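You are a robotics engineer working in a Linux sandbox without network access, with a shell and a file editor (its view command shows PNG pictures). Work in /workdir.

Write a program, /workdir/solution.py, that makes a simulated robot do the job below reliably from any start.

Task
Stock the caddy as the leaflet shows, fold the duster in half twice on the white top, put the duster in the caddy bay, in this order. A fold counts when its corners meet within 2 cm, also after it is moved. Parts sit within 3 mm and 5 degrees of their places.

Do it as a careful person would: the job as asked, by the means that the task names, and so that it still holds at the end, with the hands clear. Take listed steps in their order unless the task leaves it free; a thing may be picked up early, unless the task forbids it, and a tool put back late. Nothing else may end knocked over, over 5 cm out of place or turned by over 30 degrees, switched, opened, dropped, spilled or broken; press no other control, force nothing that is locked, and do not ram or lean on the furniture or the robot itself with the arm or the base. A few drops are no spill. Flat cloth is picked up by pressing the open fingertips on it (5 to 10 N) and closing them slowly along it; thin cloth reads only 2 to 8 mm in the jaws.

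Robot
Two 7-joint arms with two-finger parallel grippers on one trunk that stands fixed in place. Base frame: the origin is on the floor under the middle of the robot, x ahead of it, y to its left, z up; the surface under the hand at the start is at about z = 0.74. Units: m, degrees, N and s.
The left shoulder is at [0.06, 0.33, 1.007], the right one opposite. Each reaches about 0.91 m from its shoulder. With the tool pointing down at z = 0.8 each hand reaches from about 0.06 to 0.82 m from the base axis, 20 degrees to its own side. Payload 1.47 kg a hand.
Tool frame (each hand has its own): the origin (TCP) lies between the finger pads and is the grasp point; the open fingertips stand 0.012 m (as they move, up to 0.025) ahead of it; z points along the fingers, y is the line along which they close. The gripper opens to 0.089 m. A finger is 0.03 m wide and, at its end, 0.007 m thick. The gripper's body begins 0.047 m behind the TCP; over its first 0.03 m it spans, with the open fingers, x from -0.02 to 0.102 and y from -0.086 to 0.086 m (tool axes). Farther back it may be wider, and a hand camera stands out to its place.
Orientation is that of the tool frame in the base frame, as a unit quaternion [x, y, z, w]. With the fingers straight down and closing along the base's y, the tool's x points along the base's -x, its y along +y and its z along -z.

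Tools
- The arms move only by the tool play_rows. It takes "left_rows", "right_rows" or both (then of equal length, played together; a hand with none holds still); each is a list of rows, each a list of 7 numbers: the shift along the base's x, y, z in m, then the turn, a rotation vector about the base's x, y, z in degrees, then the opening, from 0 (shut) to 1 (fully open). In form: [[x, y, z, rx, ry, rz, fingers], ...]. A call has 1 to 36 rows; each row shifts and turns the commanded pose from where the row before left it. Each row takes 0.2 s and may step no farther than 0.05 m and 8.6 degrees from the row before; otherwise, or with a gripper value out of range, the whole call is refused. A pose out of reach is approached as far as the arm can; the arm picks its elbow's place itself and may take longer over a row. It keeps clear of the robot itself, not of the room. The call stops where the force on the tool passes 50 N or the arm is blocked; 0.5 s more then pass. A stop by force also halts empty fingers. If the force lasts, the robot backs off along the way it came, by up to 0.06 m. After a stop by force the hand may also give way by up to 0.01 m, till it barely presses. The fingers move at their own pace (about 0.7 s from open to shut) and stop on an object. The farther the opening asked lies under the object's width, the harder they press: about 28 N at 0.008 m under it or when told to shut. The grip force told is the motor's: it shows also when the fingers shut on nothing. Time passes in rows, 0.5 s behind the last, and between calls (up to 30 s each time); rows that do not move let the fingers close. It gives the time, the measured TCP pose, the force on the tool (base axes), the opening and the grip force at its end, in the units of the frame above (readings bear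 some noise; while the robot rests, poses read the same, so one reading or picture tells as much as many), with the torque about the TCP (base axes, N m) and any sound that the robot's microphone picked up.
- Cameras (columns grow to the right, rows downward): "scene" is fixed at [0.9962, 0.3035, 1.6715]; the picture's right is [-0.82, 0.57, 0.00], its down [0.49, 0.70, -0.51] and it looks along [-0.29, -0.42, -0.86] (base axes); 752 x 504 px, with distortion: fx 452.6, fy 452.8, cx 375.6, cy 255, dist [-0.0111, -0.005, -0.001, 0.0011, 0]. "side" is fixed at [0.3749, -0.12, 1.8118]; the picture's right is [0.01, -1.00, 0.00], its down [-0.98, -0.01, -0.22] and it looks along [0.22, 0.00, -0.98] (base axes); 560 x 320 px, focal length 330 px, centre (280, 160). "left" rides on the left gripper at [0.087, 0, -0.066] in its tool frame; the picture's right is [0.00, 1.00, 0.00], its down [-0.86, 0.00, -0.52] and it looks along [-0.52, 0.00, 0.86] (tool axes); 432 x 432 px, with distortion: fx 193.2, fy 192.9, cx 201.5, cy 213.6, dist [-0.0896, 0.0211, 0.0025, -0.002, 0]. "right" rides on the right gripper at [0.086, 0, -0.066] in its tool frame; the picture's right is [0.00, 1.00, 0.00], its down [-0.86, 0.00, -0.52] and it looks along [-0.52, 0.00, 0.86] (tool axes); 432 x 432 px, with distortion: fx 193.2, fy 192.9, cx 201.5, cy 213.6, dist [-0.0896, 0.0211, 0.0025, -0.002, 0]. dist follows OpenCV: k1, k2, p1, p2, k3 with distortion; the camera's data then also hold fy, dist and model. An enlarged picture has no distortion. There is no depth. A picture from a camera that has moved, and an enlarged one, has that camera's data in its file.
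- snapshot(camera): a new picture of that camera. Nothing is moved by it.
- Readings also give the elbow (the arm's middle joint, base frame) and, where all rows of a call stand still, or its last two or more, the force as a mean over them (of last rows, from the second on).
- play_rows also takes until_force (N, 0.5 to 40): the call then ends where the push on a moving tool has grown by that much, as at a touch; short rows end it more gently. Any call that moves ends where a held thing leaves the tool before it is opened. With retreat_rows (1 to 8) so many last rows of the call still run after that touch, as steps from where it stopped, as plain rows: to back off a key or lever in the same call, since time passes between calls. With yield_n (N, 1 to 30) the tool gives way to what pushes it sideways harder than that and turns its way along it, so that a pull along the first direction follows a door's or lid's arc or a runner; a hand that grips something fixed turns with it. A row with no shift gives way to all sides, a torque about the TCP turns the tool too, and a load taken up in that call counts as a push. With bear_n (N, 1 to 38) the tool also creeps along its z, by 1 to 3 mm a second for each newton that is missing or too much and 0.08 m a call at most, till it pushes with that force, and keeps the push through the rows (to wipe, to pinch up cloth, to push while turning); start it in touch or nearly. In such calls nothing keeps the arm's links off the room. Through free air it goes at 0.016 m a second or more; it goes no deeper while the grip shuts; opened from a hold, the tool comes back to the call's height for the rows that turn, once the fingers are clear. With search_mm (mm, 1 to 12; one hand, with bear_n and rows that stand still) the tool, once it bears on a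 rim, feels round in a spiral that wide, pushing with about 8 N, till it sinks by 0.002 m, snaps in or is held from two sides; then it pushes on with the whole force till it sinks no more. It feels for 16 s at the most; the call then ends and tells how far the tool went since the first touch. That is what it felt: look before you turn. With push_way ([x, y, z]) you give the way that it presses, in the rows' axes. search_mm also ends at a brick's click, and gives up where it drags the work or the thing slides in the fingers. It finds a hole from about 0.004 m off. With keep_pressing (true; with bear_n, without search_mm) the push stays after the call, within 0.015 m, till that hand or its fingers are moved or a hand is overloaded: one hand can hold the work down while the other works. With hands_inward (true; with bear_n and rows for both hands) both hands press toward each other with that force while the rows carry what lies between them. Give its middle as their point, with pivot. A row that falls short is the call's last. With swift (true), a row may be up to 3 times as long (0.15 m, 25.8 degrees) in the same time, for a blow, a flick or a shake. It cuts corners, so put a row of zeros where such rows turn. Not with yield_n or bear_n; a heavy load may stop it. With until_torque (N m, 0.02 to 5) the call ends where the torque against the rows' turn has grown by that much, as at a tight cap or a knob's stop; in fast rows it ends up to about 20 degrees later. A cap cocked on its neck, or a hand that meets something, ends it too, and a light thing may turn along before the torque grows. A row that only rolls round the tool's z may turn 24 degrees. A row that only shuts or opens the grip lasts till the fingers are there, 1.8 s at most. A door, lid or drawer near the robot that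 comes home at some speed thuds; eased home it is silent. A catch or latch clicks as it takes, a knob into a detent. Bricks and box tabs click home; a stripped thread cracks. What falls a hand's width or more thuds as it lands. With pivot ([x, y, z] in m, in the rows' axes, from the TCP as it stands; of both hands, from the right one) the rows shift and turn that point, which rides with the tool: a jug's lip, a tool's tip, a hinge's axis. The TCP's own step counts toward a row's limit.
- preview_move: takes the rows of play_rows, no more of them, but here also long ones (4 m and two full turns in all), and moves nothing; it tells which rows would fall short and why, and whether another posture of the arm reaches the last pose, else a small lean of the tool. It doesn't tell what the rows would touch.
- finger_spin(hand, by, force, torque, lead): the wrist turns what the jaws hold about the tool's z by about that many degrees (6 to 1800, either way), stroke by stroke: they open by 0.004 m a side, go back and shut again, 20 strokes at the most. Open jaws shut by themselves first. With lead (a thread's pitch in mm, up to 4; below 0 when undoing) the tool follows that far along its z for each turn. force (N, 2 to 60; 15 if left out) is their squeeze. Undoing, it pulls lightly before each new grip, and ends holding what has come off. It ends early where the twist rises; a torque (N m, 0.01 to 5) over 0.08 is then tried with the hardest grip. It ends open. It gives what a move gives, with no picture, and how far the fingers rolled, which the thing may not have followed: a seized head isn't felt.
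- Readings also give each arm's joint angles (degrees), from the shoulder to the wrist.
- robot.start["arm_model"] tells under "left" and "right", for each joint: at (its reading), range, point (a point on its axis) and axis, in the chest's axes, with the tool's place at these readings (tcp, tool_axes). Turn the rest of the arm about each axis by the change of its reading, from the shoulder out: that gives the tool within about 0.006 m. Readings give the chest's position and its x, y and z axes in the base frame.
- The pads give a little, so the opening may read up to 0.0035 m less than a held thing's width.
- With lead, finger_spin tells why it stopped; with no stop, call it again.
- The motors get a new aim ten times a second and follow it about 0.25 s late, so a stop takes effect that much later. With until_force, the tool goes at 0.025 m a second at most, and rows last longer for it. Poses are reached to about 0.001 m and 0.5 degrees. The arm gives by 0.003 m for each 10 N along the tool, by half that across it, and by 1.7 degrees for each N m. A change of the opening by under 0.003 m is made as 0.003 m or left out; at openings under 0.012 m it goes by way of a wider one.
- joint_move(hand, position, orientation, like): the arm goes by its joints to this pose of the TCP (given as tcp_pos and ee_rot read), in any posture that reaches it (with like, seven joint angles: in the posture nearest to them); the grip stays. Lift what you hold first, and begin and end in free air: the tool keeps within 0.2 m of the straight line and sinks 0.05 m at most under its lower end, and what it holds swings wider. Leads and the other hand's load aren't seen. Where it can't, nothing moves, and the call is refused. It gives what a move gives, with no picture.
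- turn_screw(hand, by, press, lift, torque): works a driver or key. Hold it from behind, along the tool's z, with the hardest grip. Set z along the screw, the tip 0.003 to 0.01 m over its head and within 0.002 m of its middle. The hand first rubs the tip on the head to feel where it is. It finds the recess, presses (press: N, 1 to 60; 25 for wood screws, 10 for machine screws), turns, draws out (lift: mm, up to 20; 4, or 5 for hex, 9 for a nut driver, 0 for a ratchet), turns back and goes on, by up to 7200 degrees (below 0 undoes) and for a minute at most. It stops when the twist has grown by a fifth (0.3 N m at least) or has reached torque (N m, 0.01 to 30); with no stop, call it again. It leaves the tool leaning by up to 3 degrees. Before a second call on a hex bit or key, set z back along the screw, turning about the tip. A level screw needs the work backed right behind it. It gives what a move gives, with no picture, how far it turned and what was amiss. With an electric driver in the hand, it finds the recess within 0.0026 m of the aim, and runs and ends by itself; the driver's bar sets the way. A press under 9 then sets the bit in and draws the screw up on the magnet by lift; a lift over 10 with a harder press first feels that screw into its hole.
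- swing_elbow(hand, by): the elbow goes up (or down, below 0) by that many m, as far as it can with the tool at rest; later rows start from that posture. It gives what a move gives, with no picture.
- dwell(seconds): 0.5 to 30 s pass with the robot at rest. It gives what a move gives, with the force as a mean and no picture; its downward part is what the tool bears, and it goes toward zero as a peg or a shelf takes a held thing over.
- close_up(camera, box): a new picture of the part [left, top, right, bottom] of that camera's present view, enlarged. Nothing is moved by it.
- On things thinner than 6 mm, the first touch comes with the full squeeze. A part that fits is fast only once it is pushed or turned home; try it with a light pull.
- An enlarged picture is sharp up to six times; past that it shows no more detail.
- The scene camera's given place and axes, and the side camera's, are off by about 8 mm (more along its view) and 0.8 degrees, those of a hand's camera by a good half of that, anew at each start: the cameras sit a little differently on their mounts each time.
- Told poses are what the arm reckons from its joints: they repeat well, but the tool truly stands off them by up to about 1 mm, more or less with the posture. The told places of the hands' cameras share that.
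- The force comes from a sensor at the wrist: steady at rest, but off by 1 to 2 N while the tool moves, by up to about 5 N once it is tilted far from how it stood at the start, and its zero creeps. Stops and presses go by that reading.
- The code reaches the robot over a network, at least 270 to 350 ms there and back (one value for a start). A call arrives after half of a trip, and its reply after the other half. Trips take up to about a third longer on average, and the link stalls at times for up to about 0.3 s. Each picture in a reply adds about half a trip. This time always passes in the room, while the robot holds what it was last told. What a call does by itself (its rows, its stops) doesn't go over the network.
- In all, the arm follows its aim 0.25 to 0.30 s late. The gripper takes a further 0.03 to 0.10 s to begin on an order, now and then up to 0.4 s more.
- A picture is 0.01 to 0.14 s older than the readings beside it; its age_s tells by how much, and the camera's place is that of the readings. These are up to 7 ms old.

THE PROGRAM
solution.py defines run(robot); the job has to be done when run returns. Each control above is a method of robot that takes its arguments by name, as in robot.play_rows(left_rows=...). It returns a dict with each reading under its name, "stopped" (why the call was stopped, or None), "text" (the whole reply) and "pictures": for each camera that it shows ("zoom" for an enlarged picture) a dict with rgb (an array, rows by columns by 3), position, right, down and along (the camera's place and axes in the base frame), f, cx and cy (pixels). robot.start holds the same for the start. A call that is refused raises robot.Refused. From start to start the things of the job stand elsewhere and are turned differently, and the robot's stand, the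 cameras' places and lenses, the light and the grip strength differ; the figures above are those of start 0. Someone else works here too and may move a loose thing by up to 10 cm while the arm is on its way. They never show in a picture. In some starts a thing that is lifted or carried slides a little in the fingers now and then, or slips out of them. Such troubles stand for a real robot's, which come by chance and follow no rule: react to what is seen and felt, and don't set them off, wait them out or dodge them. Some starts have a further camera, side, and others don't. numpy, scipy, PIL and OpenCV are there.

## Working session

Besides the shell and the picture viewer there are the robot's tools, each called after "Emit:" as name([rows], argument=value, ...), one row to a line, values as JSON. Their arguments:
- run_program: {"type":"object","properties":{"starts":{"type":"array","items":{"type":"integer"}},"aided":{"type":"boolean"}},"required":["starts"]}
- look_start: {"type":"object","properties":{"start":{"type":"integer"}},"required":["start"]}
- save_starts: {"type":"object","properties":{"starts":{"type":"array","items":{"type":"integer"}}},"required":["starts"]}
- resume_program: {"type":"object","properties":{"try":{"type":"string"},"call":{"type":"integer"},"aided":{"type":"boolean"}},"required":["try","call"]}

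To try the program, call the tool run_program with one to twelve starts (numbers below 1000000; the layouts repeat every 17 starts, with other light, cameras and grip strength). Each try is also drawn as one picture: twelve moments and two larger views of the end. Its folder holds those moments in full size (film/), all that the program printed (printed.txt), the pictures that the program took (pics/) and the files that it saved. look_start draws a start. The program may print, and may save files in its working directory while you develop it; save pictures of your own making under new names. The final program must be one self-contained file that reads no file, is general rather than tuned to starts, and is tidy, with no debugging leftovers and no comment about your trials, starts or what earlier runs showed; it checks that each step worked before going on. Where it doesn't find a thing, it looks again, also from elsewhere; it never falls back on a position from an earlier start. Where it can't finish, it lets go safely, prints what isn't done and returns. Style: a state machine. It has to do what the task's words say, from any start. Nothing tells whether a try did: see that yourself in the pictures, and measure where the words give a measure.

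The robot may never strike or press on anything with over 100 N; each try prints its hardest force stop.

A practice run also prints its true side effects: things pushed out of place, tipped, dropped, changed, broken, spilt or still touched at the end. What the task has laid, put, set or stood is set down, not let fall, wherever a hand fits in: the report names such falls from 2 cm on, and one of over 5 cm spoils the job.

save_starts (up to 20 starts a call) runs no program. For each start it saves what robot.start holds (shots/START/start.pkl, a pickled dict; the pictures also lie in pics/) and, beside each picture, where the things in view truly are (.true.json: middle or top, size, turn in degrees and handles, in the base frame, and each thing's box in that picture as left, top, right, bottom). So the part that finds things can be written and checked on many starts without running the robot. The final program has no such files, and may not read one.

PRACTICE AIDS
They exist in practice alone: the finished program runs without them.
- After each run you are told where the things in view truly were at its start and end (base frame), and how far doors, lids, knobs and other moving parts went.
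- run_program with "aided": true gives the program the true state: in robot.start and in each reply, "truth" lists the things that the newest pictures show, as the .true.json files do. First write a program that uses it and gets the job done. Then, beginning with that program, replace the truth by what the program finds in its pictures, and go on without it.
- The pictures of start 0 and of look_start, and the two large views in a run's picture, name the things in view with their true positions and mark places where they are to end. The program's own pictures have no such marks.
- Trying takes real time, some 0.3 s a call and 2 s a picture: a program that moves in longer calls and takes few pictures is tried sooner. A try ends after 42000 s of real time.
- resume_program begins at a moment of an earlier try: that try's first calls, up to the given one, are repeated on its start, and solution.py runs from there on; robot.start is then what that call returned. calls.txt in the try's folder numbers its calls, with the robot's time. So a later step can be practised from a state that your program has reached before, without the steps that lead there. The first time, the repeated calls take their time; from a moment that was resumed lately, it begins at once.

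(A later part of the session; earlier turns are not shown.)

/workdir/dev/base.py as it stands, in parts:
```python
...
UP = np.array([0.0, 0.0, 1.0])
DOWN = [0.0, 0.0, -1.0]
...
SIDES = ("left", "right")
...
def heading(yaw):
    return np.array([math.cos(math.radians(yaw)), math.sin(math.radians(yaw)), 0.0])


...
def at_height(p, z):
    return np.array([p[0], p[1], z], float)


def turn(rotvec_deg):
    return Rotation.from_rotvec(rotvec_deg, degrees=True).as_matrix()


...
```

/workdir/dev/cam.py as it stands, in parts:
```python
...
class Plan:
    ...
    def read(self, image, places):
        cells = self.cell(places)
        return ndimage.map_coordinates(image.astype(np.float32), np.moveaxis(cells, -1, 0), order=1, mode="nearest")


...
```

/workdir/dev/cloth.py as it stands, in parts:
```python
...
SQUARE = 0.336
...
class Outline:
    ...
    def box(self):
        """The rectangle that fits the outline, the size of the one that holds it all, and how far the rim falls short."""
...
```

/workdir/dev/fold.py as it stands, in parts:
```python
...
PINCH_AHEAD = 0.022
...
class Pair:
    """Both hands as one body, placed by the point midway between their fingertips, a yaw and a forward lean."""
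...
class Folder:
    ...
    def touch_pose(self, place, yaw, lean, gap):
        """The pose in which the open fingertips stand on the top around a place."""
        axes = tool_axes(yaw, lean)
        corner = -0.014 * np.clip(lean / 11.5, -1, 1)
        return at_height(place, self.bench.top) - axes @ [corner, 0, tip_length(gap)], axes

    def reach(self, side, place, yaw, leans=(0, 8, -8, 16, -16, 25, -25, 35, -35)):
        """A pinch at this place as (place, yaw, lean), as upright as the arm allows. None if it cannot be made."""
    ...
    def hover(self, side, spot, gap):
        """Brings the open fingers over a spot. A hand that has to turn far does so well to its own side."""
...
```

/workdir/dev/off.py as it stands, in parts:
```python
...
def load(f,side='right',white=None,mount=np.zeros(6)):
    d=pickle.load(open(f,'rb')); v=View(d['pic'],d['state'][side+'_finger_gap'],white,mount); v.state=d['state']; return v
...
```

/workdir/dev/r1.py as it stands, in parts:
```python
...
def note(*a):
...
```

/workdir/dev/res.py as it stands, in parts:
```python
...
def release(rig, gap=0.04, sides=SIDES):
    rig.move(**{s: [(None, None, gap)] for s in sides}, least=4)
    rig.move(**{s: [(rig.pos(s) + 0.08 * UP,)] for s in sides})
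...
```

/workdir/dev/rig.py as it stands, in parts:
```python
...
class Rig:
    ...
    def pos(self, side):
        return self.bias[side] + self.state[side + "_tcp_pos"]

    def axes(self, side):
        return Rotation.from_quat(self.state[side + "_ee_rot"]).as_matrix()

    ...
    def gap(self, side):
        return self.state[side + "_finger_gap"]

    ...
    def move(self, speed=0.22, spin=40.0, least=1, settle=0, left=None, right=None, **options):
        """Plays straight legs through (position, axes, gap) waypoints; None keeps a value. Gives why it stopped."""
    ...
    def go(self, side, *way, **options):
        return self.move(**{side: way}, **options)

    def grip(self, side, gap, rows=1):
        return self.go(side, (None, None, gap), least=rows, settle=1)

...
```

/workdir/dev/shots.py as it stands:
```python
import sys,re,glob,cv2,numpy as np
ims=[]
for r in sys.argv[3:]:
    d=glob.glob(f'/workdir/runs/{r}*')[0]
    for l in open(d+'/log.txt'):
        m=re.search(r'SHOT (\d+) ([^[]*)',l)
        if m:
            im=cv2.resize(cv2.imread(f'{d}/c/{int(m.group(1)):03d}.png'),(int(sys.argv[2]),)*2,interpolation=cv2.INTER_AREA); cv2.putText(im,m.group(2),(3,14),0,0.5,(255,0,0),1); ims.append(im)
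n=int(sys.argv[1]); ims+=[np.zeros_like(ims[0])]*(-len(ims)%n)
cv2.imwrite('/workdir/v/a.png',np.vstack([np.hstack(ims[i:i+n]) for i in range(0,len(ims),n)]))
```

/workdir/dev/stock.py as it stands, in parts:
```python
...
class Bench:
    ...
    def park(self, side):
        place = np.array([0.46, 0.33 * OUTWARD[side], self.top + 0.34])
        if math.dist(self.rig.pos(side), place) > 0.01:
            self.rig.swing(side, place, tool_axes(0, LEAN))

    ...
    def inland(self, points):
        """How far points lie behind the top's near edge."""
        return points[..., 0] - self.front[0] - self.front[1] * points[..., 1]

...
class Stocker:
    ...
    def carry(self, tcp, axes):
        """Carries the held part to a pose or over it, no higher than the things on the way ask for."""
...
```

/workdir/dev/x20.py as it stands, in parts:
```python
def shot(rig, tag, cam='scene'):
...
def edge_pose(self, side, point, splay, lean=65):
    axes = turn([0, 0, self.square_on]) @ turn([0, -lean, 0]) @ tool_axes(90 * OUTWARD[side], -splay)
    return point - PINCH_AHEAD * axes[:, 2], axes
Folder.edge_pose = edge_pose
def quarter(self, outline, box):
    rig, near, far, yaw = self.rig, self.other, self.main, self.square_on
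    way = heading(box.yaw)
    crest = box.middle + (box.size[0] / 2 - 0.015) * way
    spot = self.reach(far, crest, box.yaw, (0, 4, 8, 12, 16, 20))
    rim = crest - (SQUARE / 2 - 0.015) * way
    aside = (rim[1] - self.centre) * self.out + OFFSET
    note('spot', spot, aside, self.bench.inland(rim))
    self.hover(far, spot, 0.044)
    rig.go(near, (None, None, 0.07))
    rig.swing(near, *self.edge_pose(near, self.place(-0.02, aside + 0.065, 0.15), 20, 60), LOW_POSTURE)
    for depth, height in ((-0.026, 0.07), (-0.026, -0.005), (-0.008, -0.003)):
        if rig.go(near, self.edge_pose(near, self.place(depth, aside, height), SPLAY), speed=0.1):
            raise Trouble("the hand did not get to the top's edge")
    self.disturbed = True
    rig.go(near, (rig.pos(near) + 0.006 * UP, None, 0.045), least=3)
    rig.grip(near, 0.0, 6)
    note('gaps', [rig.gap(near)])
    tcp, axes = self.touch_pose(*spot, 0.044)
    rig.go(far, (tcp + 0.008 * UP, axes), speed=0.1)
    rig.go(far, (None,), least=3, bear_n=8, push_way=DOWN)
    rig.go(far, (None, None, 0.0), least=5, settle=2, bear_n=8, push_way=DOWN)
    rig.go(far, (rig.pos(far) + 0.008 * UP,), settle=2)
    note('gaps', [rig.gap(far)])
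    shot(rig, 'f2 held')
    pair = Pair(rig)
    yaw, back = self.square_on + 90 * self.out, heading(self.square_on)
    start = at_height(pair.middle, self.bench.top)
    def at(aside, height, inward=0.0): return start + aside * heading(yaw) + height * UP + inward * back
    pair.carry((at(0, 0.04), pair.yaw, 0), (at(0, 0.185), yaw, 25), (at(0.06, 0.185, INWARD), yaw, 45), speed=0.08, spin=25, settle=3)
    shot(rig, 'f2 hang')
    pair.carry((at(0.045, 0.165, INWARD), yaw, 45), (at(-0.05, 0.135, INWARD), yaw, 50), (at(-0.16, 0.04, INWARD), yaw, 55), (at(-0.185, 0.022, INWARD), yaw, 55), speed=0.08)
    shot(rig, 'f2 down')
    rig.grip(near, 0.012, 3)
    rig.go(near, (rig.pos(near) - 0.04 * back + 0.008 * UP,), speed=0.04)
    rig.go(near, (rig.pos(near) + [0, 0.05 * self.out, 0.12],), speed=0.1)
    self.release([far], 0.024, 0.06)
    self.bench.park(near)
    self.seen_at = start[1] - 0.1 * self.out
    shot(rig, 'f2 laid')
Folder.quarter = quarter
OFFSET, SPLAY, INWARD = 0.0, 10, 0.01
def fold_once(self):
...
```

View /workdir/v/a.png

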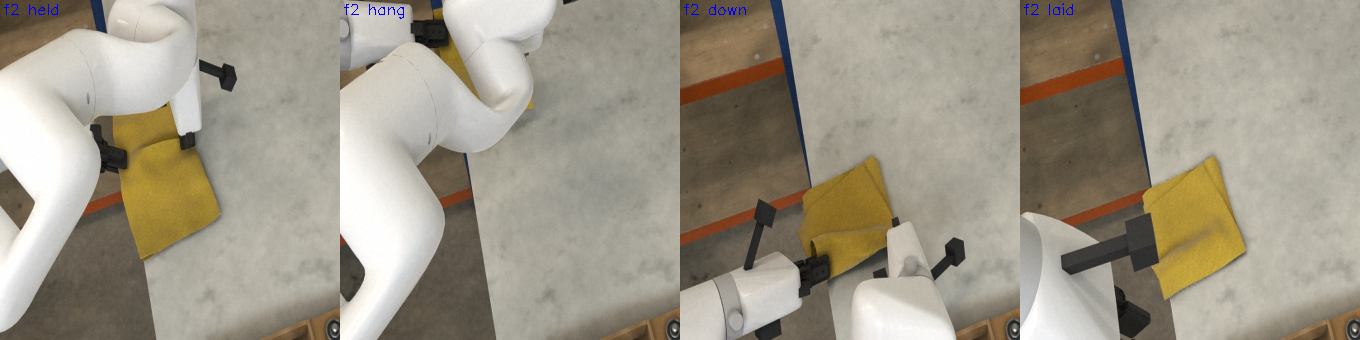

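```bash
cd /workdir/dev; cat dbg.py | head -80; sed -n 1,200p base.py | grep -n "def \|^[A-Z_]* =" ; grep -n "def tool_axes" -A8 base.py cam.py rig.py | head -20; grep -n "def own" -A6 *.py | head
```

```text
import pickle, os, traceback
np.set_printoptions(precision=4, suppress=True, linewidth=250)
T0 = time.time()
LOG = open('log.txt', 'a')
DBG = dict(pic=0, call=0, truth=None, rig=None)
def note(*a):
    print('  #', *[round(float(x), 4) if isinstance(x, (float, np.floating)) else x for x in a], file=LOG, flush=True)
def duster():
    for t in DBG['truth'] or []:
        if t['name'] == 'duster':
            return t
_call, _look = Rig.call, Rig.look
def call(self, name, **kw):
    DBG['rig'] = self
    try:
        r = _call(self, name, **kw)
    except Exception as e:
        print('REFUSED', name, e, file=LOG, flush=True); DBG['call'] += 1
        raise
    DBG['call'] += 1
    if r.get('truth'): DBG['truth'] = r['truth']
    if r.get('pictures'):
        DBG['pic'] = DBG['call']
        p = dict(list(r['pictures'].values())[0]); os.makedirs('c', exist_ok=True)
        cv2.imwrite('c/%03d.png' % DBG['pic'], p.pop('rgb')[:, :, ::-1], [cv2.IMWRITE_PNG_COMPRESSION, 1]); pickle.dump(p, open('c/%03d.pkl' % DBG['pic'], 'wb'))
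    else:
        s = self.state
        hs = [h for h in SIDES if h + '_rows' in kw or kw.get('hand') == h] or SIDES
        ex = [l[:170] for l in r['text'].split('\n') if not l.startswith(('time_s', 'left_', 'right_', 'chest', 'stops so far')) and 'joints allow' not in l and 'changed by as much' not in l]
        print(DBG['call'], name[:5], 't%s/%.0f' % (s['time_s'], time.time() - T0), *['|%s%s F%s g%.1f/%.0f J%s' % (h[0], self.pos(h), self.force(h), 1e3 * self.gap(h), s[h + '_grasp_force'], np.round(s[h + '_joint angles']).astype(int).tolist()) for h in hs], 'TOUCH' if 'changed by as much' in r['text'] else '', ex or '', file=LOG, flush=True)
    return r
def look(self, side, at=None):
    v = _look(self, side, at)
    pickle.dump(dict(gap=v.gap, white=v.white, mount=self.mount[side], side=side, truth=DBG['truth'], state={k: x for k, x in self.state.items() if k not in ('pictures', 'arm_model', 'text')}), open('c/m%03d.pkl' % DBG['pic'], 'wb'))
    d = duster()
    print(DBG['call'], 'pic', side, (d['own_corners'], d['lies_open']) if d and DBG.get('cloth') else '', file=LOG, flush=True)
    return v
Rig.call, Rig.look = call, look
def scene(rig, cam='scene', box=None):
    rig.call('close_up', camera=cam, box=box) if box else rig.call('snapshot', camera=cam)
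    d = duster()
    print(DBG['call'], 'pic', cam, (d['own_corners'], d['lies_open']) if d else '', file=LOG, flush=True)
14:UP = np.array([0.0, 0.0, 1.0])
15:DOWN = [0.0, 0.0, -1.0]
16:FULL_GAP = 0.0889
17:SIDES = ("left", "right")
18:OUTWARD = {"left": 1, "right": -1}
19:LEAN = 30.0
22:def unit(v):
27:def heading(yaw):
31:def bearing_of(v):
35:def wrap(angle, period=360.0):
39:def at_height(p, z):
43:def turn(rotvec_deg):
47:def turn_between(a, b):
51:def tool_axes(yaw, lean=0.0, roll=0.0):
59:def tip_length(gap):
base.py:51:def tool_axes(yaw, lean=0.0, roll=0.0):
base.py-52-    """Tool axes with the camera on the side of `yaw` and the fingers leaning that way by `lean`."""
base.py-53-    h, t = heading(yaw), math.radians(lean)
base.py-54-    z = math.sin(t) * h - math.cos(t) * UP
base.py-55-    x = math.cos(t) * h + math.sin(t) * UP
base.py-56-    return turn(h * roll) @ np.column_stack([x, np.cross(z, x), z])
base.py-57-
base.py-58-
base.py-59-def tip_length(gap):
cam.py:57:    def own_rays(self, pixels):
cam.py-58-        px = np.asarray(pixels, float)
cam.py-59-        stop = (cv2.TERM_CRITERIA_COUNT, 20, 0)
cam.py-60-        xy = cv2.undistortPointsIter(px.reshape(-1, 1, 2), self.K, self.dist, None, None, stop).reshape(px.shape)
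cam.py-61-        return np.concatenate([xy, np.ones(px.shape[:-1] + (1,))], -1)
cam.py-62-
cam.py-63-    def on_level(self, own_rays, z):
--
res.py:17:def own():
res.py-18-    return np.array(duster()['own_corners'])
```

```bash
cd /workdir/dev; sed -n 1,140p stock.py
```

```text
# ---------------------------------------------------------------- what is on the top

Grip = collections.namedtuple("Grip", "tcp yaw lean gap width")


class Bench:
    """What is known of the top and the things on it."""

    def __init__(self, rig):
        self.rig = rig
        self.top, self.front = 0.74, None
        self.caddy, self.hand = None, "right"
        self.parts, self.seated, self.duster = [], set(), []

    def park(self, side):
        place = np.array([0.46, 0.33 * OUTWARD[side], self.top + 0.34])
        if math.dist(self.rig.pos(side), place) > 0.01:
            self.rig.swing(side, place, tool_axes(0, LEAN))

    def rise(self, side, height):
        here = self.rig.pos(side)
        if here[2] < self.top + height - 0.003:
            self.rig.go(side, (at_height(here, self.top + height),))

    def travel(self, tcp, axes, gap=None, side=None):
        self.rig.travel(side or self.hand, tcp, axes, gap, self.top + 0.19)

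    def look_down(self, eye, yaw, at):
        """A picture of the points `at` by the working hand, from the place `eye` or as near to it as the arm gets."""
        rig, side = self.rig, self.hand
        poses = [eye_pose(eye - back * heading(rig.azimuth(side, eye)), yaw, lean)
                 for back in np.arange(0, 0.4, 0.02) for lean in (LEAN, 40)]
        self.rise(side, 0.11)
        self.travel(*next(pose for pose in poses if rig.slack(side, *pose) > 0.005), FULL_GAP)
        return rig.look(side, at)

    def find_caddy(self):
        rig, views = self.rig, []
        for side in SIDES:
            self.rise(side, 0.2)
            self.park(side)
            rig.grip(side, FULL_GAP)
            views.append(rig.look(side))
        for x, y in ((0.6, -0.35), (0.6, 0.35), (0.6, 0.0), (None, None)):
            self.caddy = find_caddy(views, self.top)
            if self.caddy is not None:
                self.hand = "left" if self.caddy.origin[1] > 0 else "right"
                return
            if x is not None:
                side = "left" if y > 0 else "right"
                rig.go(side, ([x, y, self.top + 0.3], tool_axes(0, LEAN)))
                views.append(rig.look(side))
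                self.park(side)
        raise Trouble("the caddy was not found")

    def block_corners(self):
        return self.caddy.world([[a, b, 0] for a in (-0.09, 0.035) for b in (-0.135, 0.135)])

    def calibrate(self):
        """Learns how the working hand's camera sits, and the top's height, from several views of the block."""
        rig, side, views = self.rig, self.hand, []
        for distance, yaw, lean in ((0.21, 0, 30), (0.21, 45, 30), (0.25, 50, 48), (0.19, 0, 18), (0.21, -45, 30),
                                    (0.25, -50, 48)):
            pose = aim_pose(self.caddy.origin, distance, self.caddy.yaw + yaw, lean)
            if rig.slack(side, *pose) > 0:
                self.travel(*pose)
                views.append(rig.look(side, self.block_corners()))
        if len(views) < 3:
            raise Trouble("the caddy is out of reach")
        rough, _, _ = fit_caddy(views[:1], self.caddy, np.zeros(6))
        caddy, mount, share = fit_caddy(views, rough, np.zeros(6), True, reaches=(0.014, 0.01, 0.005, 0.0025, 0.0015))
        note("calibrated", caddy.origin, caddy.yaw, mount, share)
        if share < 0.6:
            raise Trouble("the caddy's edges were not made out")
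        self.caddy, rig.mount[side], self.top = caddy, mount, caddy.origin[2] - Caddy.BLOCK

    def track_caddy(self, view, others=()):
        """Brings the caddy's pose up to date from a view of its block. Tells whether the edges fit."""
        filled = [index for kind, index in self.seated if kind is CAPACITOR]
        for reaches in ((0.004, 0.002, 0.0015), (0.012, 0.006, 0.003, 0.0015)):
            view.hide([p.hull(0.002) for p in (*self.stocked(), *others)])
            caddy, _, share = fit_caddy([view], self.caddy, self.rig.mount[self.hand], filled=filled, reaches=reaches)
            view.hide([])
            note("caddy", caddy.origin, caddy.yaw, share)
            if share > 0.62:
                self.caddy = caddy
                return True
        return False

    def relocate_caddy(self):
        """Finds the caddy anew from high above."""
        views = []
        for aside in (0.0, 0.12, -0.12):
            eye = self.caddy.world([-0.16, aside, 0.3])
            views.append(self.look_down(eye, 0, around(at_height(eye, self.top) + [0.06, 0, 0], 0.3)))
            if self.track_caddy(views[-1]):
                return
            self.caddy = find_caddy(views, self.top) or self.caddy
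            if self.track_caddy(views[-1]):
                return

    def seat(self, kind, index):
        """A part as it sits in its place."""
        if kind is CAPACITOR:
            return Part(kind, self.caddy.world([0, index * Caddy.PITCH, kind.pin]))
        return Part(kind, self.caddy.world([Caddy.PIN_ROW, index * Caddy.PITCH, 0]))

    def stocked(self):
        return [self.seat(*place) for place in self.seated]

    def levels(self):
        """The heights at which a loose part may rest, each with the test for where that can be."""
        def free_block(xy):
            ok = self.caddy.on_block(xy, 0.005)
            for part in self.stocked():
                ok &= np.linalg.norm(xy - part.foot[:2], axis=-1) > 0.022
            return ok

        def free_top(xy):
            reach = np.linalg.norm(xy - self.rig.shoulder[self.hand][:2], axis=-1)
            return (self.caddy.distance(xy) > 0.008) & (self.inland(xy) > 0.004) & (reach < 0.89)

        return [(self.top, free_top),
                (self.top + Caddy.FLOOR, lambda xy: self.caddy.in_bay(xy, 0.008)), (self.top + Caddy.BLOCK, free_block)]

    def level_of(self, part):
        return min(self.levels(), key=lambda level: abs(level[0] - part.level))

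    def inland(self, points):
        """How far points lie behind the top's near edge."""
        return points[..., 0] - self.front[0] - self.front[1] * points[..., 1]

    def detect(self, views, low, high, level, allowed, close=False):
        """What looks like a part on a level, standing or lying."""
        standing = find_parts(views, low, high, level, allowed, 0.001 if close else 0.0015)
        for view in views:
            view.hide([] if close else [p.hull(0.002) for p in self.stocked() + standing if p.score > 0.88])
        lying = find_lying(views, low, high, level, allowed, *((0.001, 5) if close else (0.002, 10)))
```

```bash
cd /workdir/dev; python3 - <<'E'
import pickle
s=pickle.load(open('/workdir/runs/045_start31/start.pkl','rb'))
print(s['arm_model']['left']['range'])
E
python3 - <<'E'
src=open('/workdir/dev/x20.py').read()
a=src.index("    pair = Pair(rig)\n    yaw, back = self.square_on + 90")
b=src.index("Folder.quarter = quarter")
new='''    lead, back = -self.out * heading(yaw + 90), heading(yaw)
    far_axes, c0 = rig.axes(far), rig.pos(far)
    near_tip = rig.pos(near) + PINCH_AHEAD * rig.axes(near)[:, 2]
    span = (c0 - near_tip) @ back
    c0 = at_height(c0, self.bench.top)
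    def both(ahead, height, inward, lean, roll, pitch, drop=0.0):
        crease = c0 + ahead * lead + height * UP + inward * back
        fa = turn(self.out * lean * back) @ far_axes
        twist = turn(-self.out * roll * back)
        na = twist @ self.edge_pose(near, crease, 0, pitch)[1]
        tip = crease - span * back - twist @ (OFFSET * lead) - drop * UP
        return (tip - PINCH_AHEAD * na[:, 2], na), (crease, fa)
    def run(*way, **o):
        poses = [both(*w) for w in way]
        r = rig.move(**{near: [p[0] for p in poses], far: [p[1] for p in poses]}, **o)
        note('moved', r, [rig.gap(s) for s in SIDES])
    run((0, 0.06, 0, 0, 10, 70, 0.01), (0, 0.13, INWARD, 0, 45, 80), (0, 0.2, INWARD, 0, ROLL, 85), speed=0.08, spin=30, settle=3)
    shot(rig, 'f2 hang')
    run((-0.04, 0.2, INWARD, 25, ROLL - 25, 85), speed=0.08, spin=30, settle=3)
    shot(rig, 'f2 hang2')
    run((-0.03, 0.175, INWARD, 25, ROLL - 25, 85), (0.05, 0.145, INWARD, 40, ROLL - 45, 85), (0.16, 0.052, INWARD, 55, ROLL - 65, 85), (0.185, 0.034, INWARD, 55, ROLL - 75, 85), speed=0.08, spin=30)
    shot(rig, 'f2 down')
    rig.grip(near, 0.012, 3)
    rig.go(near, (rig.pos(near) - 0.04 * back,), speed=0.04)
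    rig.go(near, (rig.pos(near) + [0, 0.05 * self.out, 0.14],), speed=0.1)
    self.release([far], 0.024, 0.06)
    self.bench.park(near)
    self.seen_at = c0[1] - 0.1 * self.out
    shot(rig, 'f2 laid')
'''
src=src[:a]+new+src[b:]
src=src.replace("OFFSET, SPLAY, INWARD = 0.0, 10, 0.01","OFFSET, SPLAY, INWARD, ROLL = 0.022, 10, 0.04, 85")
open('/workdir/dev/x21.py','w').write(src)
E
./gx 045_start31 273 FOLD_TWICE x21.py
```

```text
[[-175.0, 175.0], [-116.0, 118.0], [-175.0, 175.0], [-3.0, 181.0], [-175.0, 175.0], [-95.0, 178.0], [-175.0, 175.0]]
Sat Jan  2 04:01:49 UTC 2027
```

Emit:
resume_program(try="049_start31", call=273, aided=true)

```text
start 31: the program ran to its end; ended at 656 s after 38 calls; force stops 0; side effects: none; picture: runs/051_start31/film.png
truly, at the start (base frame, m): spare capacitor middle [0.552, -0.203, 0.766], turned -100.0 degrees; spare capacitor middle [0.628, -0.201, 0.766], turned -102.0 degrees; spare capacitor middle [0.653, -0.119, 0.766], turned -87.0 degrees; spare capacitor middle [0.656, 0.033, 0.766], turned -95.0 degrees; spare capacitor middle [0.713, -0.129, 0.766], turned -98.0 degrees; spare bearing middle [0.582, -0.145, 0.745], turned -76.0 degrees; spare bearing middle [0.719, -0.061, 0.745], turned -113.0 degrees; spare bearing middle [0.657, -0.068, 0.745], turned -64.0 degrees; rubber bobbin middle [0.568, -0.008, 0.753], turned -118.0 degrees; rubber bobbin middle [0.698, -0.202, 0.753], turned -98.0 degrees; duster middle [0.671, 0.211, 0.761], its own corners [[0.72, 0.25, 0.741], [0.786, 0.159, 0.742], [0.646, 0.246, 0.792], [0.588, 0.315, 0.744]], 22% lying open; white top top [0.845, -0.065, 0.74], turned -90.0 degrees; caddy bay top [0.649, -0.375, 0.746], turned -90.0 degrees; wooden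 caddy middle [0.71, -0.375, 0.769], turned -90.0 degrees
truly, at the end (base frame, m): spare capacitor middle [0.857, -0.424, 0.772], turned -110.0 degrees; spare capacitor middle [0.857, -0.472, 0.772], turned -110.0 degrees; spare capacitor middle [0.857, -0.28, 0.772], turned -98.0 degrees; spare capacitor middle [0.856, -0.328, 0.772], turned -112.0 degrees; spare capacitor middle [0.857, -0.375, 0.772], turned -106.0 degrees; spare bearing middle [0.799, -0.28, 0.773], turned -85.0 degrees; spare bearing middle [0.799, -0.328, 0.773], turned -126.0 degrees; spare bearing middle [0.798, -0.376, 0.773], turned -77.0 degrees; rubber bobbin middle [0.798, -0.472, 0.781], turned -135.0 degrees; rubber bobbin middle [0.798, -0.423, 0.781], turned -105.0 degrees; duster middle [0.584, -0.004, 0.745], its own corners [[0.481, 0.034, 0.741], [0.504, 0.073, 0.741], [0.5, 0.075, 0.742], [0.501, 0.075, 0.744]], 28% lying open; white top top [0.845, -0.065, 0.74], turned -90.0 degrees; caddy bay top [0.649, -0.375, 0.746], turned -90.0 degrees; wooden caddy middle [0.71, -0.375, 0.769], turned -90.0 degrees
Done: the caddy is stocked and the duster lies folded in its bay.
```

```bash
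cd /workdir/dev; python3 shots.py 5 300 051; ./ll 051 "SHOT|gaps|spot|moved|TROUB" 260;  grep -v "#" /workdir/runs/051*/log.txt | sed -n '18,32p' | cut -c1-330
```

```text
 # spot (array([.621,.099,. ]),np.float64(-.671),0) .103 -.028
 # gaps [.002]
 # gaps [.004]
 # SHOT 294 f2 held [2,7,327,327,329,329] [[-8,-61,8][-5,-63,2][-8,266,1][-8,266,3]]
 # moved fell short [.002,.004]
 # SHOT 296 f2 hang [2,5,226,227,227,228] [[-16,-11,5][-12,-12,2][-16,215,1][-16,216,3]]
 # moved None [.002,.004]
 # SHOT 298 f2 hang2 [2,9,9,37,39,45] [[-9,131,69][12,154,36][8,153,44][9,155,44]]
 # moved None [.002,.004]
 # SHOT 300 f2 down [2,5,5,44,44,46] [[-16,34,-1][8,72,1][4,74,2][5,75,4]]
 # SHOT 308 f2 laid [2,5,5,45,45,46] [[-16,34,1][8,73,1][4,75,2][5,75,4]]
291 play_ t612.7/71 |r[0.6213 0.101  0.7664] F[-2.  -0.8  5.7] g44.0/0 J[29, 65, 18, 51, -18, 66, 45]  
292 play_ t616.1/87 |r[0.6225 0.1018 0.7675] F[-0.7  0.4  7.5] g4.4/20 J[29, 65, 18, 50, -18, 66, 45]  
293 play_ t617.8/93 |r[0.621  0.1006 0.768 ] F[-0.1  0.2  0.8] g4.4/20 J[30, 66, 18, 50, -18, 66, 45]  
295 play_ t620.8/106 |l[0.4906 0.1211 0.8302] F[ 0.6  1.  -0.8] g2.8/28 J[59, 50, -15, 148, 38, -83, 140] |r[0.6404 0.1003 0.8353] F[-0.2  0.5  0. ] g4.4/20 J[33, 74, 17, 22, -16, 84, 41]  ['right hand out of reach, approached as far as the arm can: row 7 (row 7: the arm is stretched; short by 0.006 m and 0.0 degrees)']
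297 play_ t624.5/121 |l[0.5069 0.1531 0.9215] F[ 0.3  0.9 -0.9] g2.8/28 J[51, 38, -14, 151, 35, -90, 162] |r[0.6614 0.1403 0.9401] F[-0.7  0.8 -0.1] g4.4/19 J[23, 62, 26, 37, -2, 70, 35]  
299 play_ t630.0/146 |l[ 0.5062 -0.0627  0.772 ] F[ 0.5  1.  -0.9] g2.8/28 J[72, 74, -9, 94, 72, -73, 91] |r[ 0.6605 -0.0838  0.7739] F[-1.2  1.2  0.3] g4.4/19 J[-28, 63, 49, 92, 21, 38, -17]  
301 play_ t632.9/159 |l[ 0.5062 -0.0622  0.772 ] F[ 0.4  1.1 -0.8] g12.0/0 J[72, 74, -9, 94, 72, -73, 92]  
302 play_ t634.8/166 |l[ 0.4664 -0.0629  0.7718] F[ 0.5  0.9 -0.7] g12.0/0 J[75, 73, -6, 98, 74, -77, 93]  
303 play_ t637.3/174 |l[ 0.467  -0.0126  0.9126] F[ 0.4  0.8 -1.1] g12.0/0 J[73, 44, -7, 125, 70, -76, 92]  
304 play_ t639.4/181 |r[ 0.6606 -0.0838  0.7738] F[-1.   1.3  0.3] g24.4/0 J[-28, 63, 49, 92, 21, 38, -17]  
305 play_ t642.1/185 |r[ 0.6597 -0.1335  0.8882] F[-1.   1.2  0.3] g24.4/0 J[-37, 49, 53, 95, 24, 49, -12]  
306 joint t645.0/186 |r[ 0.4599 -0.3298  1.0804] F[-0.1  0.5  0.6] g24.4/0 J[7, -38, -6, 143, -6, 45, 4]  
307 joint t648.4/188 |l[0.4588 0.33   1.0793] F[ 1.   0.4 -1.1] g12.0/0 J[7, -39, -6, 144, -6, 45, 5]  
309 play_ t652.3/191 |r[ 0.5042 -0.0011  0.9786] F[0.2 0.9 0.6] g88.8/0 J[4, 2, 39, 121, -35, 39, 66]  
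310 pic right 
```

View /workdir/v/a.png

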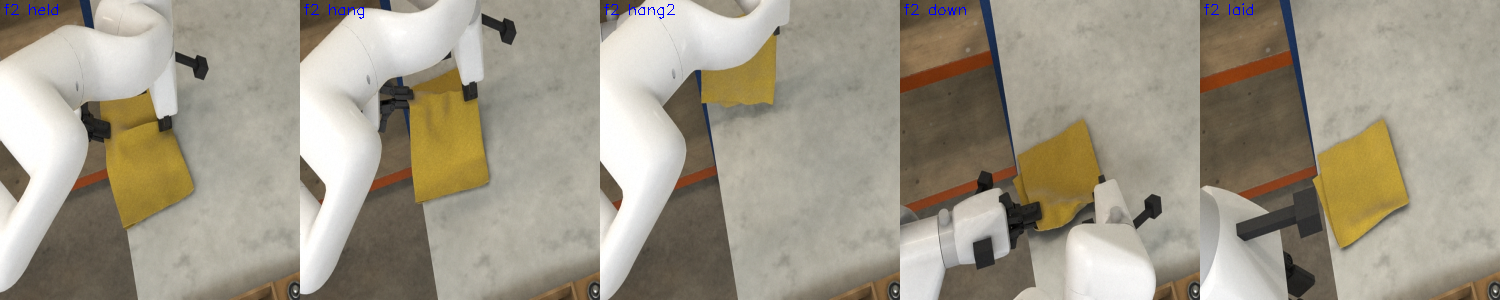

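```bash
cd /workdir/dev; python3 - <<'E'
import cv2,numpy as np
d='/workdir/runs/051_start31/c/'
ims=[cv2.imread(d+'%03d.png'%n) for n in (294,296,298,300)]
print(ims[0].shape)
H=ims[0].shape[0]
def crop(im,x,y,s): 
    return cv2.resize(im[int(y*H):int((y+s)*H),int(x*H):int((x+s)*H)],(400,400),interpolation=cv2.INTER_CUBIC)
cv2.imwrite('/workdir/v/a.png',np.hstack([crop(ims[0],.25,.25,.42),crop(ims[1],.25,.2,.42),crop(ims[2],.27,.03,.42),crop(ims[3],.3,.38,.42)]))
E
```

```text
(503, 752, 3)
```

View /workdir/v/a.png

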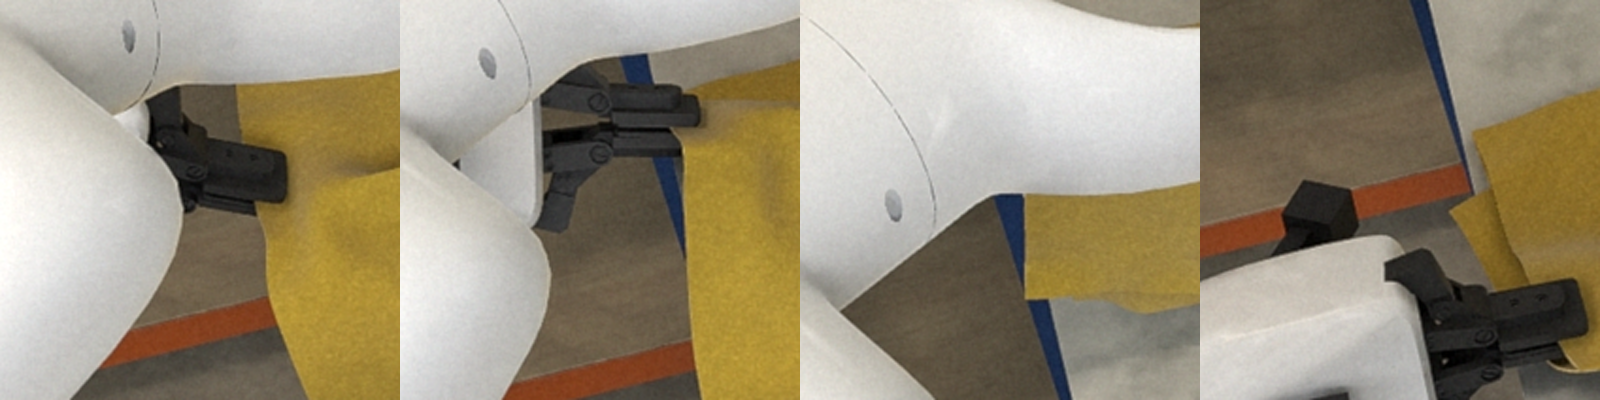

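```bash
cd /workdir/dev; cat f2.py; ls /workdir/runs | tr '\n' ' ' | cut -c1-1800; python3 f2.py 045 2>&1 | cut -c1-200 | head -50
```

```text
import sys,glob,re,numpy as np
for d in sorted(sum((glob.glob(f'/workdir/runs/{r}*') for r in sys.argv[1:]),[])):
    L=open(d+'/log.txt').read().split('\n'); 
    idx=[i for i,l in enumerate(L) if '# STATE' in l]+[len(L)]
    for a,b in zip(idx,idx[1:]):
        seg=L[a:b]
        if 'FOLD_TWICE' not in seg[0] or not any('lifted' in l or 'VARIANT gap2' in l for l in seg): continue
        def true(l): 
            m=re.search(r'TRUE (\[[^]]*\])',l); return eval(m.group(1)) if m else None
        before=[true(l) for l in seg if 'outline' in l][0]
        var=[l.split()[-1] for l in seg if 'VARIANT' in l]
        gaps=[np.round(1e3*np.array(eval(l.split('gaps')[1])),1).tolist() for l in seg if '# gaps' in l]
        def cs(tag):
            for l in seg:
                if '# '+tag in l:
                    c=np.array(eval(l[l.index('[[') :])); return [int(round(1e3*(z-.74))) for z in c[:,2]], true(l)[-1]
        after=next((true(l) for l in L[b:] if '# outline' in l),None)
        call=next(l.split()[0] for l in seg if l[:1].isdigit())
        print(d[-11:],call,before[:2],var,gaps,'lift',cs('lifted'),'hang',cs('hanging'),'->',after and after[-1],[l[12:40] for l in seg if 'TROUBLE' in l] or '')
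002_start7 003_start7 004_start7 005_start0 005_start20 005_start6 006_start6 007_start3 007_start6 008_start1 008_start2 008_start3 008_start4 008_start5 008_start6 009_start6 010_start1 010_start3 010_start4 010_start5 010_start6 010_start8 011_start0 011_start3 011_start6 011_start8 012_start3 013_start3 014_start3 015_start3 016_start3 017_start3 018_start3 019_start3 020_start3 021_start3 022_start3 023_start3 024_start3 025_start3 026_start3 027_start3 028_start3 029_start3 030_start3 031_start3 032_start3 033_start3 034_start3 035_start3 036_start3 037_start3 038_start3 039_start3 040_start3 041_start0 041_start1 041_start10 041_start11 041_start2 041_start3 041_start4 041_start5 041_start6 041_start7 041_start8 041_start9 042_start7 043_start12 043_start13 043_start14 043_start15 043_start16 043_start21 043_start23 043_start25 043_start26 043_start28 043_start4 043_start6 044_start7 045_start30 045_start31 045_start32 045_start33 045_start34 045_start35 045_start36 045_start37 045_start38 045_start39 045_start40 045_start41 046_start30 046_start36 046_start38 046_start40 046_start41 047_start36 047_start37 047_start38 047_start40 048_start31 049_start31 050_start31 051_start31 
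045_start31 269 [2, 4] ['0.05'] [[2.0, 5.2]] lift ([27, 29, 32, 31], 49) hang ([25, 25, 39, 28], 58) -> 14 
045_start31 577 [5, 5] ['0.05'] [[2.0, 3.2]] lift ([41, 36, 30, 47], 66) hang ([33, 33, 27, 47], 54) -> 22 
045_start32 252 [3, 7] ['0.05'] [[4.1, 4.3]] lift ([36, 44, 38, 39], 61) hang ([30, 34, 44, 40], 51) -> 12 
045_start33 282 [4, 4] ['0.05'] [[4.1, 6.7]] lift ([24, 33, 31, 25], 34) hang ([21, 28, 34, 23], 39) -> 16 
045_start33 449 [6, 7] ['0.05'] [[2.4, 2.7]] lift ([31, 1, 1, 31], 134) hang ([25, 1, 1, 37], 204) -> 223 
045_start33 664 [8, 8] ['0.044'] [[3.5, 2.4]] lift ([40, 45, 1, 1], 110) hang ([30, 47, 1, 1], 134) -> 121 
045_start34 328 [4, 4] ['0.05'] [[3.2, 2.9]] lift ([31, 1, 5, 30], 152) hang ([37, 1, 7, 25], 216) -> 215 
045_start34 527 [4, 6] ['0.044'] [[6.1, 2.5]] lift ([31, 33, 1, 1], 124) hang ([26, 40, 1, 1], 179) -> 158 
045_start34 702 [11, 27] ['0.05'] [[2.2, 3.2]] lift ([7, 35, 42, 1], 136) hang ([1, 39, 37, 1], 195) -> 228 
045_start35 260 [2, 5] ['0.044'] [[2.3, 5.3]] lift ([28, 33, 34, 30], 59) hang ([23, 28, 40, 29], 57) -> 11 
045_start35 465 [5, 17] ['0.044'] [[2.3, 2.3]] lift ([29, 4, 1, 37], 134) hang ([39, 1, 1, 33], 204) -> 228 
045_start35 638 [4, 14] ['0.044'] [[2.1, 2.3]] lift ([1, 33, 34, 11], 133) hang ([1, 38, 25, 11], 190) -> 228 
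045_start36 362 [4, 6] ['0.05'] [[4.5, 2.9]] lift ([1, 1, 33, 34], 81) hang ([1, 1, 37, 27], 116) -> 120 
045_start36 481 [5, 13] ['0.05'] [[1.9, 2.9]] lift ([1, 1, 35, 30], 80) hang ([1, 4, 28, 35], 176) -> 132 
045_start36 660 [7, 11] ['0.044'] [[2.9, 2.4]] lift ([1, 35, 33, 1], 141) hang ([1, 30, 40, 1], 205) -> 228 
045_start37 339 [11, 12] ['0.05'] [[3.5, 2.8]] lift ([1, 1, 34, 34], 117) hang ([1, 1, 28, 38], 129) -> 140 
045_start37 452 [3, 17] ['0.044'] [[3.8, 2.8]] lift ([1, 43, 34, 1], 102) hang ([1, 39, 43, 1], 154) -> 123 
045_start37 786 [13, 18] ['0.044'] [[2.4, 2.4]] lift ([1, 33, 33, 2], 189) hang ([1, 42, 28, 2], 218) -> 247 
045_start39 478 [3, 4] ['0.044'] [[4.3, 3.5]] lift ([29, 42, 38, 31], 67) hang ([28, 31, 43, 35], 68) -> 12 
```

```bash
cd /workdir/dev; python3 - <<'E'
src=open('/workdir/dev/x20.py').read()
a=src.index("def quarter(self")
b=src.index("Folder.quarter = quarter")
new='''def quarter(self, outline, box):
    rig, near, far, yaw = self.rig, self.other, self.main, self.square_on
    way = heading(box.yaw)
    crest = box.middle + (box.size[0] / 2 - 0.015) * way
    spot = self.reach(far, crest, box.yaw, (12, 16, 20))
    rim = crest - (SQUARE / 2 - 0.015) * way
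    pull = max(0.008 - self.bench.inland(rim), 0)
    note('spot', spot, self.bench.inland(rim))
    self.hover(far, spot, 0.044)
    self.disturbed = True
    def pinch(side, spot, gap):
        tcp, axes = self.touch_pose(*spot, gap)
        rig.go(side, (tcp + 0.008 * UP, axes), speed=0.1)
        rig.go(side, (None,), least=3, bear_n=FORCE, push_way=DOWN)
        rig.go(side, (None, None, 0.0), least=5, settle=2, bear_n=FORCE, push_way=DOWN)
        rig.go(side, (rig.pos(side) + 0.008 * UP,), settle=2)
        note('gaps', [rig.gap(side)])
    pinch(far, spot, 0.044)
    rig.go(far, (rig.pos(far) + pull * way + 0.005 * UP,), speed=0.05)
    rig.go(far, (rig.pos(far) + RAISE * UP - (0.155 - math.sqrt(0.155 ** 2 - RAISE ** 2)) * way,), speed=0.05)
    shot(rig, 'f2 tent')
    near_spot = self.reach(near, rim + (pull + 0.018) * way, box.yaw + 180 * self.out, (-25,))
    self.hover(near, near_spot, GAP)
    pinch(near, near_spot, GAP)
    shot(rig, 'f2 held')
    rig.move(**{near: [(rig.pos(near) + RAISE * UP,)], far: [(rig.pos(far) + 0.006 * UP + (0.155 - math.sqrt(0.155 ** 2 - RAISE ** 2)) * way,)]}, speed=0.08)
    pair = Pair(rig)
    yaw, back = self.square_on + 90 * self.out, heading(self.square_on)
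    start = at_height(pair.middle, self.bench.top)
    def at(aside, height, inward=0.0): return start + aside * heading(yaw) + height * UP + inward * back
    pair.half -= 0.001
    pair.carry((at(-0.02, 0.185), pair.yaw, 0), speed=0.08, settle=3)
    shot(rig, 'f2 lifted')
    pair.carry((at(0.06, 0.18, INWARD), yaw, 50), speed=0.08, spin=25, settle=3)
    shot(rig, 'f2 hang')
    pair.carry(*[(at(a - 0.195, h, INWARD), yaw, 50) for a, h in ((0.24, 0.165), (0.145, 0.135), (0.03, 0.036), (0.0, 0.02))], speed=0.08)
    shot(rig, 'f2 down')
    self.release(SIDES, 0.024, 0.06)
    self.seen_at = start[1] - 0.1 * self.out
    shot(rig, 'f2 laid')
'''
src=src[:a]+new+src[b:]
src=src.replace("OFFSET, SPLAY, INWARD = 0.0, 10, 0.01","INWARD, RAISE, GAP, FORCE = 0.01, 0.05, 0.046, 8")
open('/workdir/dev/x22.py','w').write(src)
E
./gx 045_start31 273 FOLD_TWICE x22.py
```

```text
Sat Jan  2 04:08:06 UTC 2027
```

Emit:
resume_program(try="049_start31", call=273, aided=true)

```text
start 31: the program ran to its end; ended at 652 s after 39 calls; force stops 0; side effects: none; picture: runs/052_start31/film.png
truly, at the start (base frame, m): spare capacitor middle [0.552, -0.203, 0.766], turned -100.0 degrees; spare capacitor middle [0.628, -0.201, 0.766], turned -102.0 degrees; spare capacitor middle [0.653, -0.119, 0.766], turned -87.0 degrees; spare capacitor middle [0.656, 0.033, 0.766], turned -95.0 degrees; spare capacitor middle [0.713, -0.129, 0.766], turned -98.0 degrees; spare bearing middle [0.582, -0.145, 0.745], turned -76.0 degrees; spare bearing middle [0.719, -0.061, 0.745], turned -113.0 degrees; spare bearing middle [0.657, -0.068, 0.745], turned -64.0 degrees; rubber bobbin middle [0.568, -0.008, 0.753], turned -118.0 degrees; rubber bobbin middle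 [0.698, -0.202, 0.753], turned -98.0 degrees; duster middle [0.671, 0.211, 0.761], its own corners [[0.72, 0.25, 0.741], [0.786, 0.159, 0.742], [0.646, 0.246, 0.792], [0.588, 0.315, 0.744]], 22% lying open; white top top [0.845, -0.065, 0.74], turned -90.0 degrees; caddy bay top [0.649, -0.375, 0.746], turned -90.0 degrees; wooden caddy middle [0.71, -0.375, 0.769], turned -90.0 degrees
truly, at the end (base frame, m): spare capacitor middle [0.857, -0.424, 0.772], turned -110.0 degrees; spare capacitor middle [0.857, -0.472, 0.772], turned -110.0 degrees; spare capacitor middle [0.857, -0.28, 0.772], turned -98.0 degrees; spare capacitor middle [0.856, -0.328, 0.772], turned -112.0 degrees; spare capacitor middle [0.857, -0.375, 0.772], turned -106.0 degrees; spare bearing middle [0.799, -0.28, 0.773], turned -85.0 degrees; spare bearing middle [0.799, -0.328, 0.773], turned -126.0 degrees; spare bearing middle [0.798, -0.376, 0.773], turned -77.0 degrees; rubber bobbin middle [0.798, -0.472, 0.781], turned -135.0 degrees; rubber bobbin middle [0.798, -0.423, 0.781], turned -105.0 degrees; duster middle [0.583, 0.044, 0.753], its own corners [[0.496, 0.042, 0.741], [0.496, 0.09, 0.741], [0.507, 0.101, 0.743], [0.499, 0.08, 0.744]], 18% lying open; white top top [0.845, -0.065, 0.74], turned -90.0 degrees; caddy bay top [0.649, -0.375, 0.746], turned -90.0 degrees; wooden caddy middle [0.71, -0.375, 0.769], turned -90.0 degrees
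Done: the caddy is stocked and the duster lies folded in its bay.
```

```bash
cd /workdir/dev; python3 shots.py 6 260 052; ./ll 052 "SHOT|gaps|spot|moved|TROUB|rror" 260
```

```text
 # spot (array([.620,.099,. ]),np.float64(-1.151),12) -.028
 # gaps [.002]
 # SHOT 289 f2 tent [2,7,297,298,301,302] [[14,-37,8][14,-41,2][39,260,1][39,259,3]]
 # gaps [.004]
 # SHOT 297 f2 held [8,21,242,249,260,267] [[-1,-10,5][8,-29,3][23,238,1][21,231,3]]
 # SHOT 300 f2 lifted [20,28,36,45,58,59] [[-14,51,76][-2,81,44][15,78,33][11,102,59]]
 # SHOT 302 f2 hang [17,20,30,43,49,54] [[-1,157,65][9,200,44][22,196,34][15,197,63]]
 # SHOT 304 f2 down [16,17,25,60,72,82] [[16,20,2][4,91,1][17,102,2][11,79,9]]
 # SHOT 309 f2 laid [11,16,22,38,48,60] [[-1,42,1][-1,90,1][11,101,3][3,80,4]]
```

View /workdir/v/a.png

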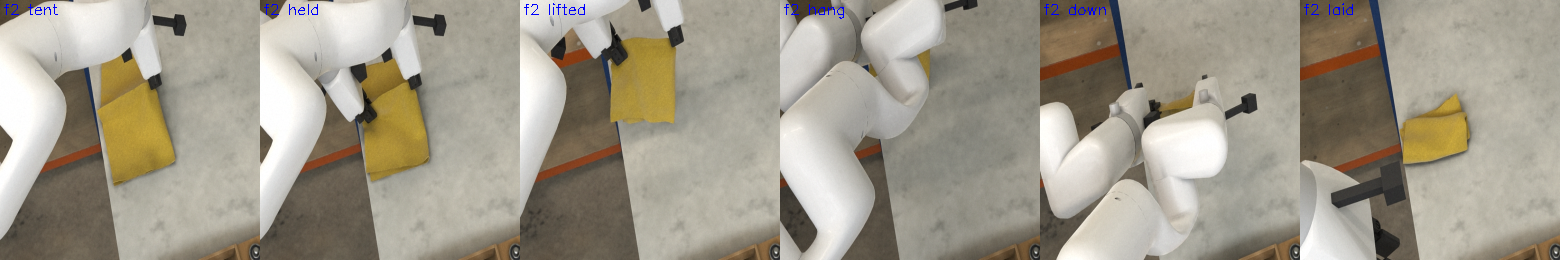

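```bash
cd /workdir/dev; ./ll 048 "SHOT|gaps|TROUB|rror|lean" 200;  ./ll 049 "SHOT|gaps|TROUB|rror|lean" 200; python3 - <<'E'
import cv2,numpy as np,glob
d='/workdir/runs/051_start31/c/'
f=sorted(glob.glob(d+'[0-9]*.png')); print(f[:3])
im=cv2.imread(f[0]); print(im.shape)
cv2.imwrite('/workdir/v/a.png',cv2.resize(im,(700,700),interpolation=cv2.INTER_CUBIC))
E
```

```text
 # gaps [.002,.002]
 # SHOT 266 f1 hang [13,37,330,332,334,335] [[-49,-62,-56][-13,-65,-51][-12,270,-51][-25,267,-53]]
 # lean -20
 # SHOT 268 f1 down [2,5,334,335,335,336] [[-22,-67,-30][-17,-68,-32][-17,268,-35][-18,267,-33]]
 # SHOT 273 f1 laid [3,10,333,334,335,336] [[-24,-67,-30][-15,-68,-33][-15,268,-39][-17,266,-37]]
 # gaps [.0]
 # gaps [.004]
 # SHOT 292 f2 held [5,11,317,319,322,324] [[-24,-59,-27][-14,-61,-32][-19,263,-33][-20,258,-32]]
 # SHOT 294 f2 hang [2,23,24,24,42,43] [[33,147,3][32,148,1][38,170,1][24,189,1]]
 # SHOT 296 f2 down [11,19,26,30,43,43] [[31,110,1][27,120,1][1,115,1][-12,101,-2]]
 # SHOT 304 f2 laid [12,19,26,31,43,44] [[31,110,1][27,121,1][1,116,1][-13,103,-2]]
 # gaps [.002,.0]
 # TROUBLE the fingers did not get hold of all layers
 # gaps [.002,.002]
 # SHOT 266 f1 hang [14,41,329,331,335,335] [[-52,-62,-54][-12,-65,-49][-10,270,-49][-23,266,-52]]
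 # lean -15
 # SHOT 268 f1 down [3,5,335,336,336,337] [[-24,-67,0][-19,-68,-1][-21,269,-9][-23,268,-7]]
 # SHOT 273 f1 laid [2,5,335,336,336,337] [[-24,-67,-1][-19,-68,-2][-20,269,-11][-22,268,-10]]
 # gaps [.002]
 # gaps [.004]
 # SHOT 294 f2 held [1,7,327,327,329,329] [[-9,-61,8][-6,-63,2][-9,266,1][-10,266,2]]
 # SHOT 296 f2 hang [9,67,67,69,81,88] [[-33,127,45][-14,188,26][-50,198,81][-45,205,85]]
 # SHOT 298 f2 down [4,21,22,40,46,47] [[-28,56,-22][-13,87,-2][-42,51,-7][-40,51,-4]]
 # SHOT 306 f2 laid [4,25,26,43,44,47] [[-20,57,-30][-13,88,-1][-38,52,-15][-37,54,-12]]
 # gaps [.003,.004]
['/workdir/runs/051_start31/c/275.png', '/workdir/runs/051_start31/c/277.png', '/workdir/runs/051_start31/c/279.png']
(432, 432, 3)
```

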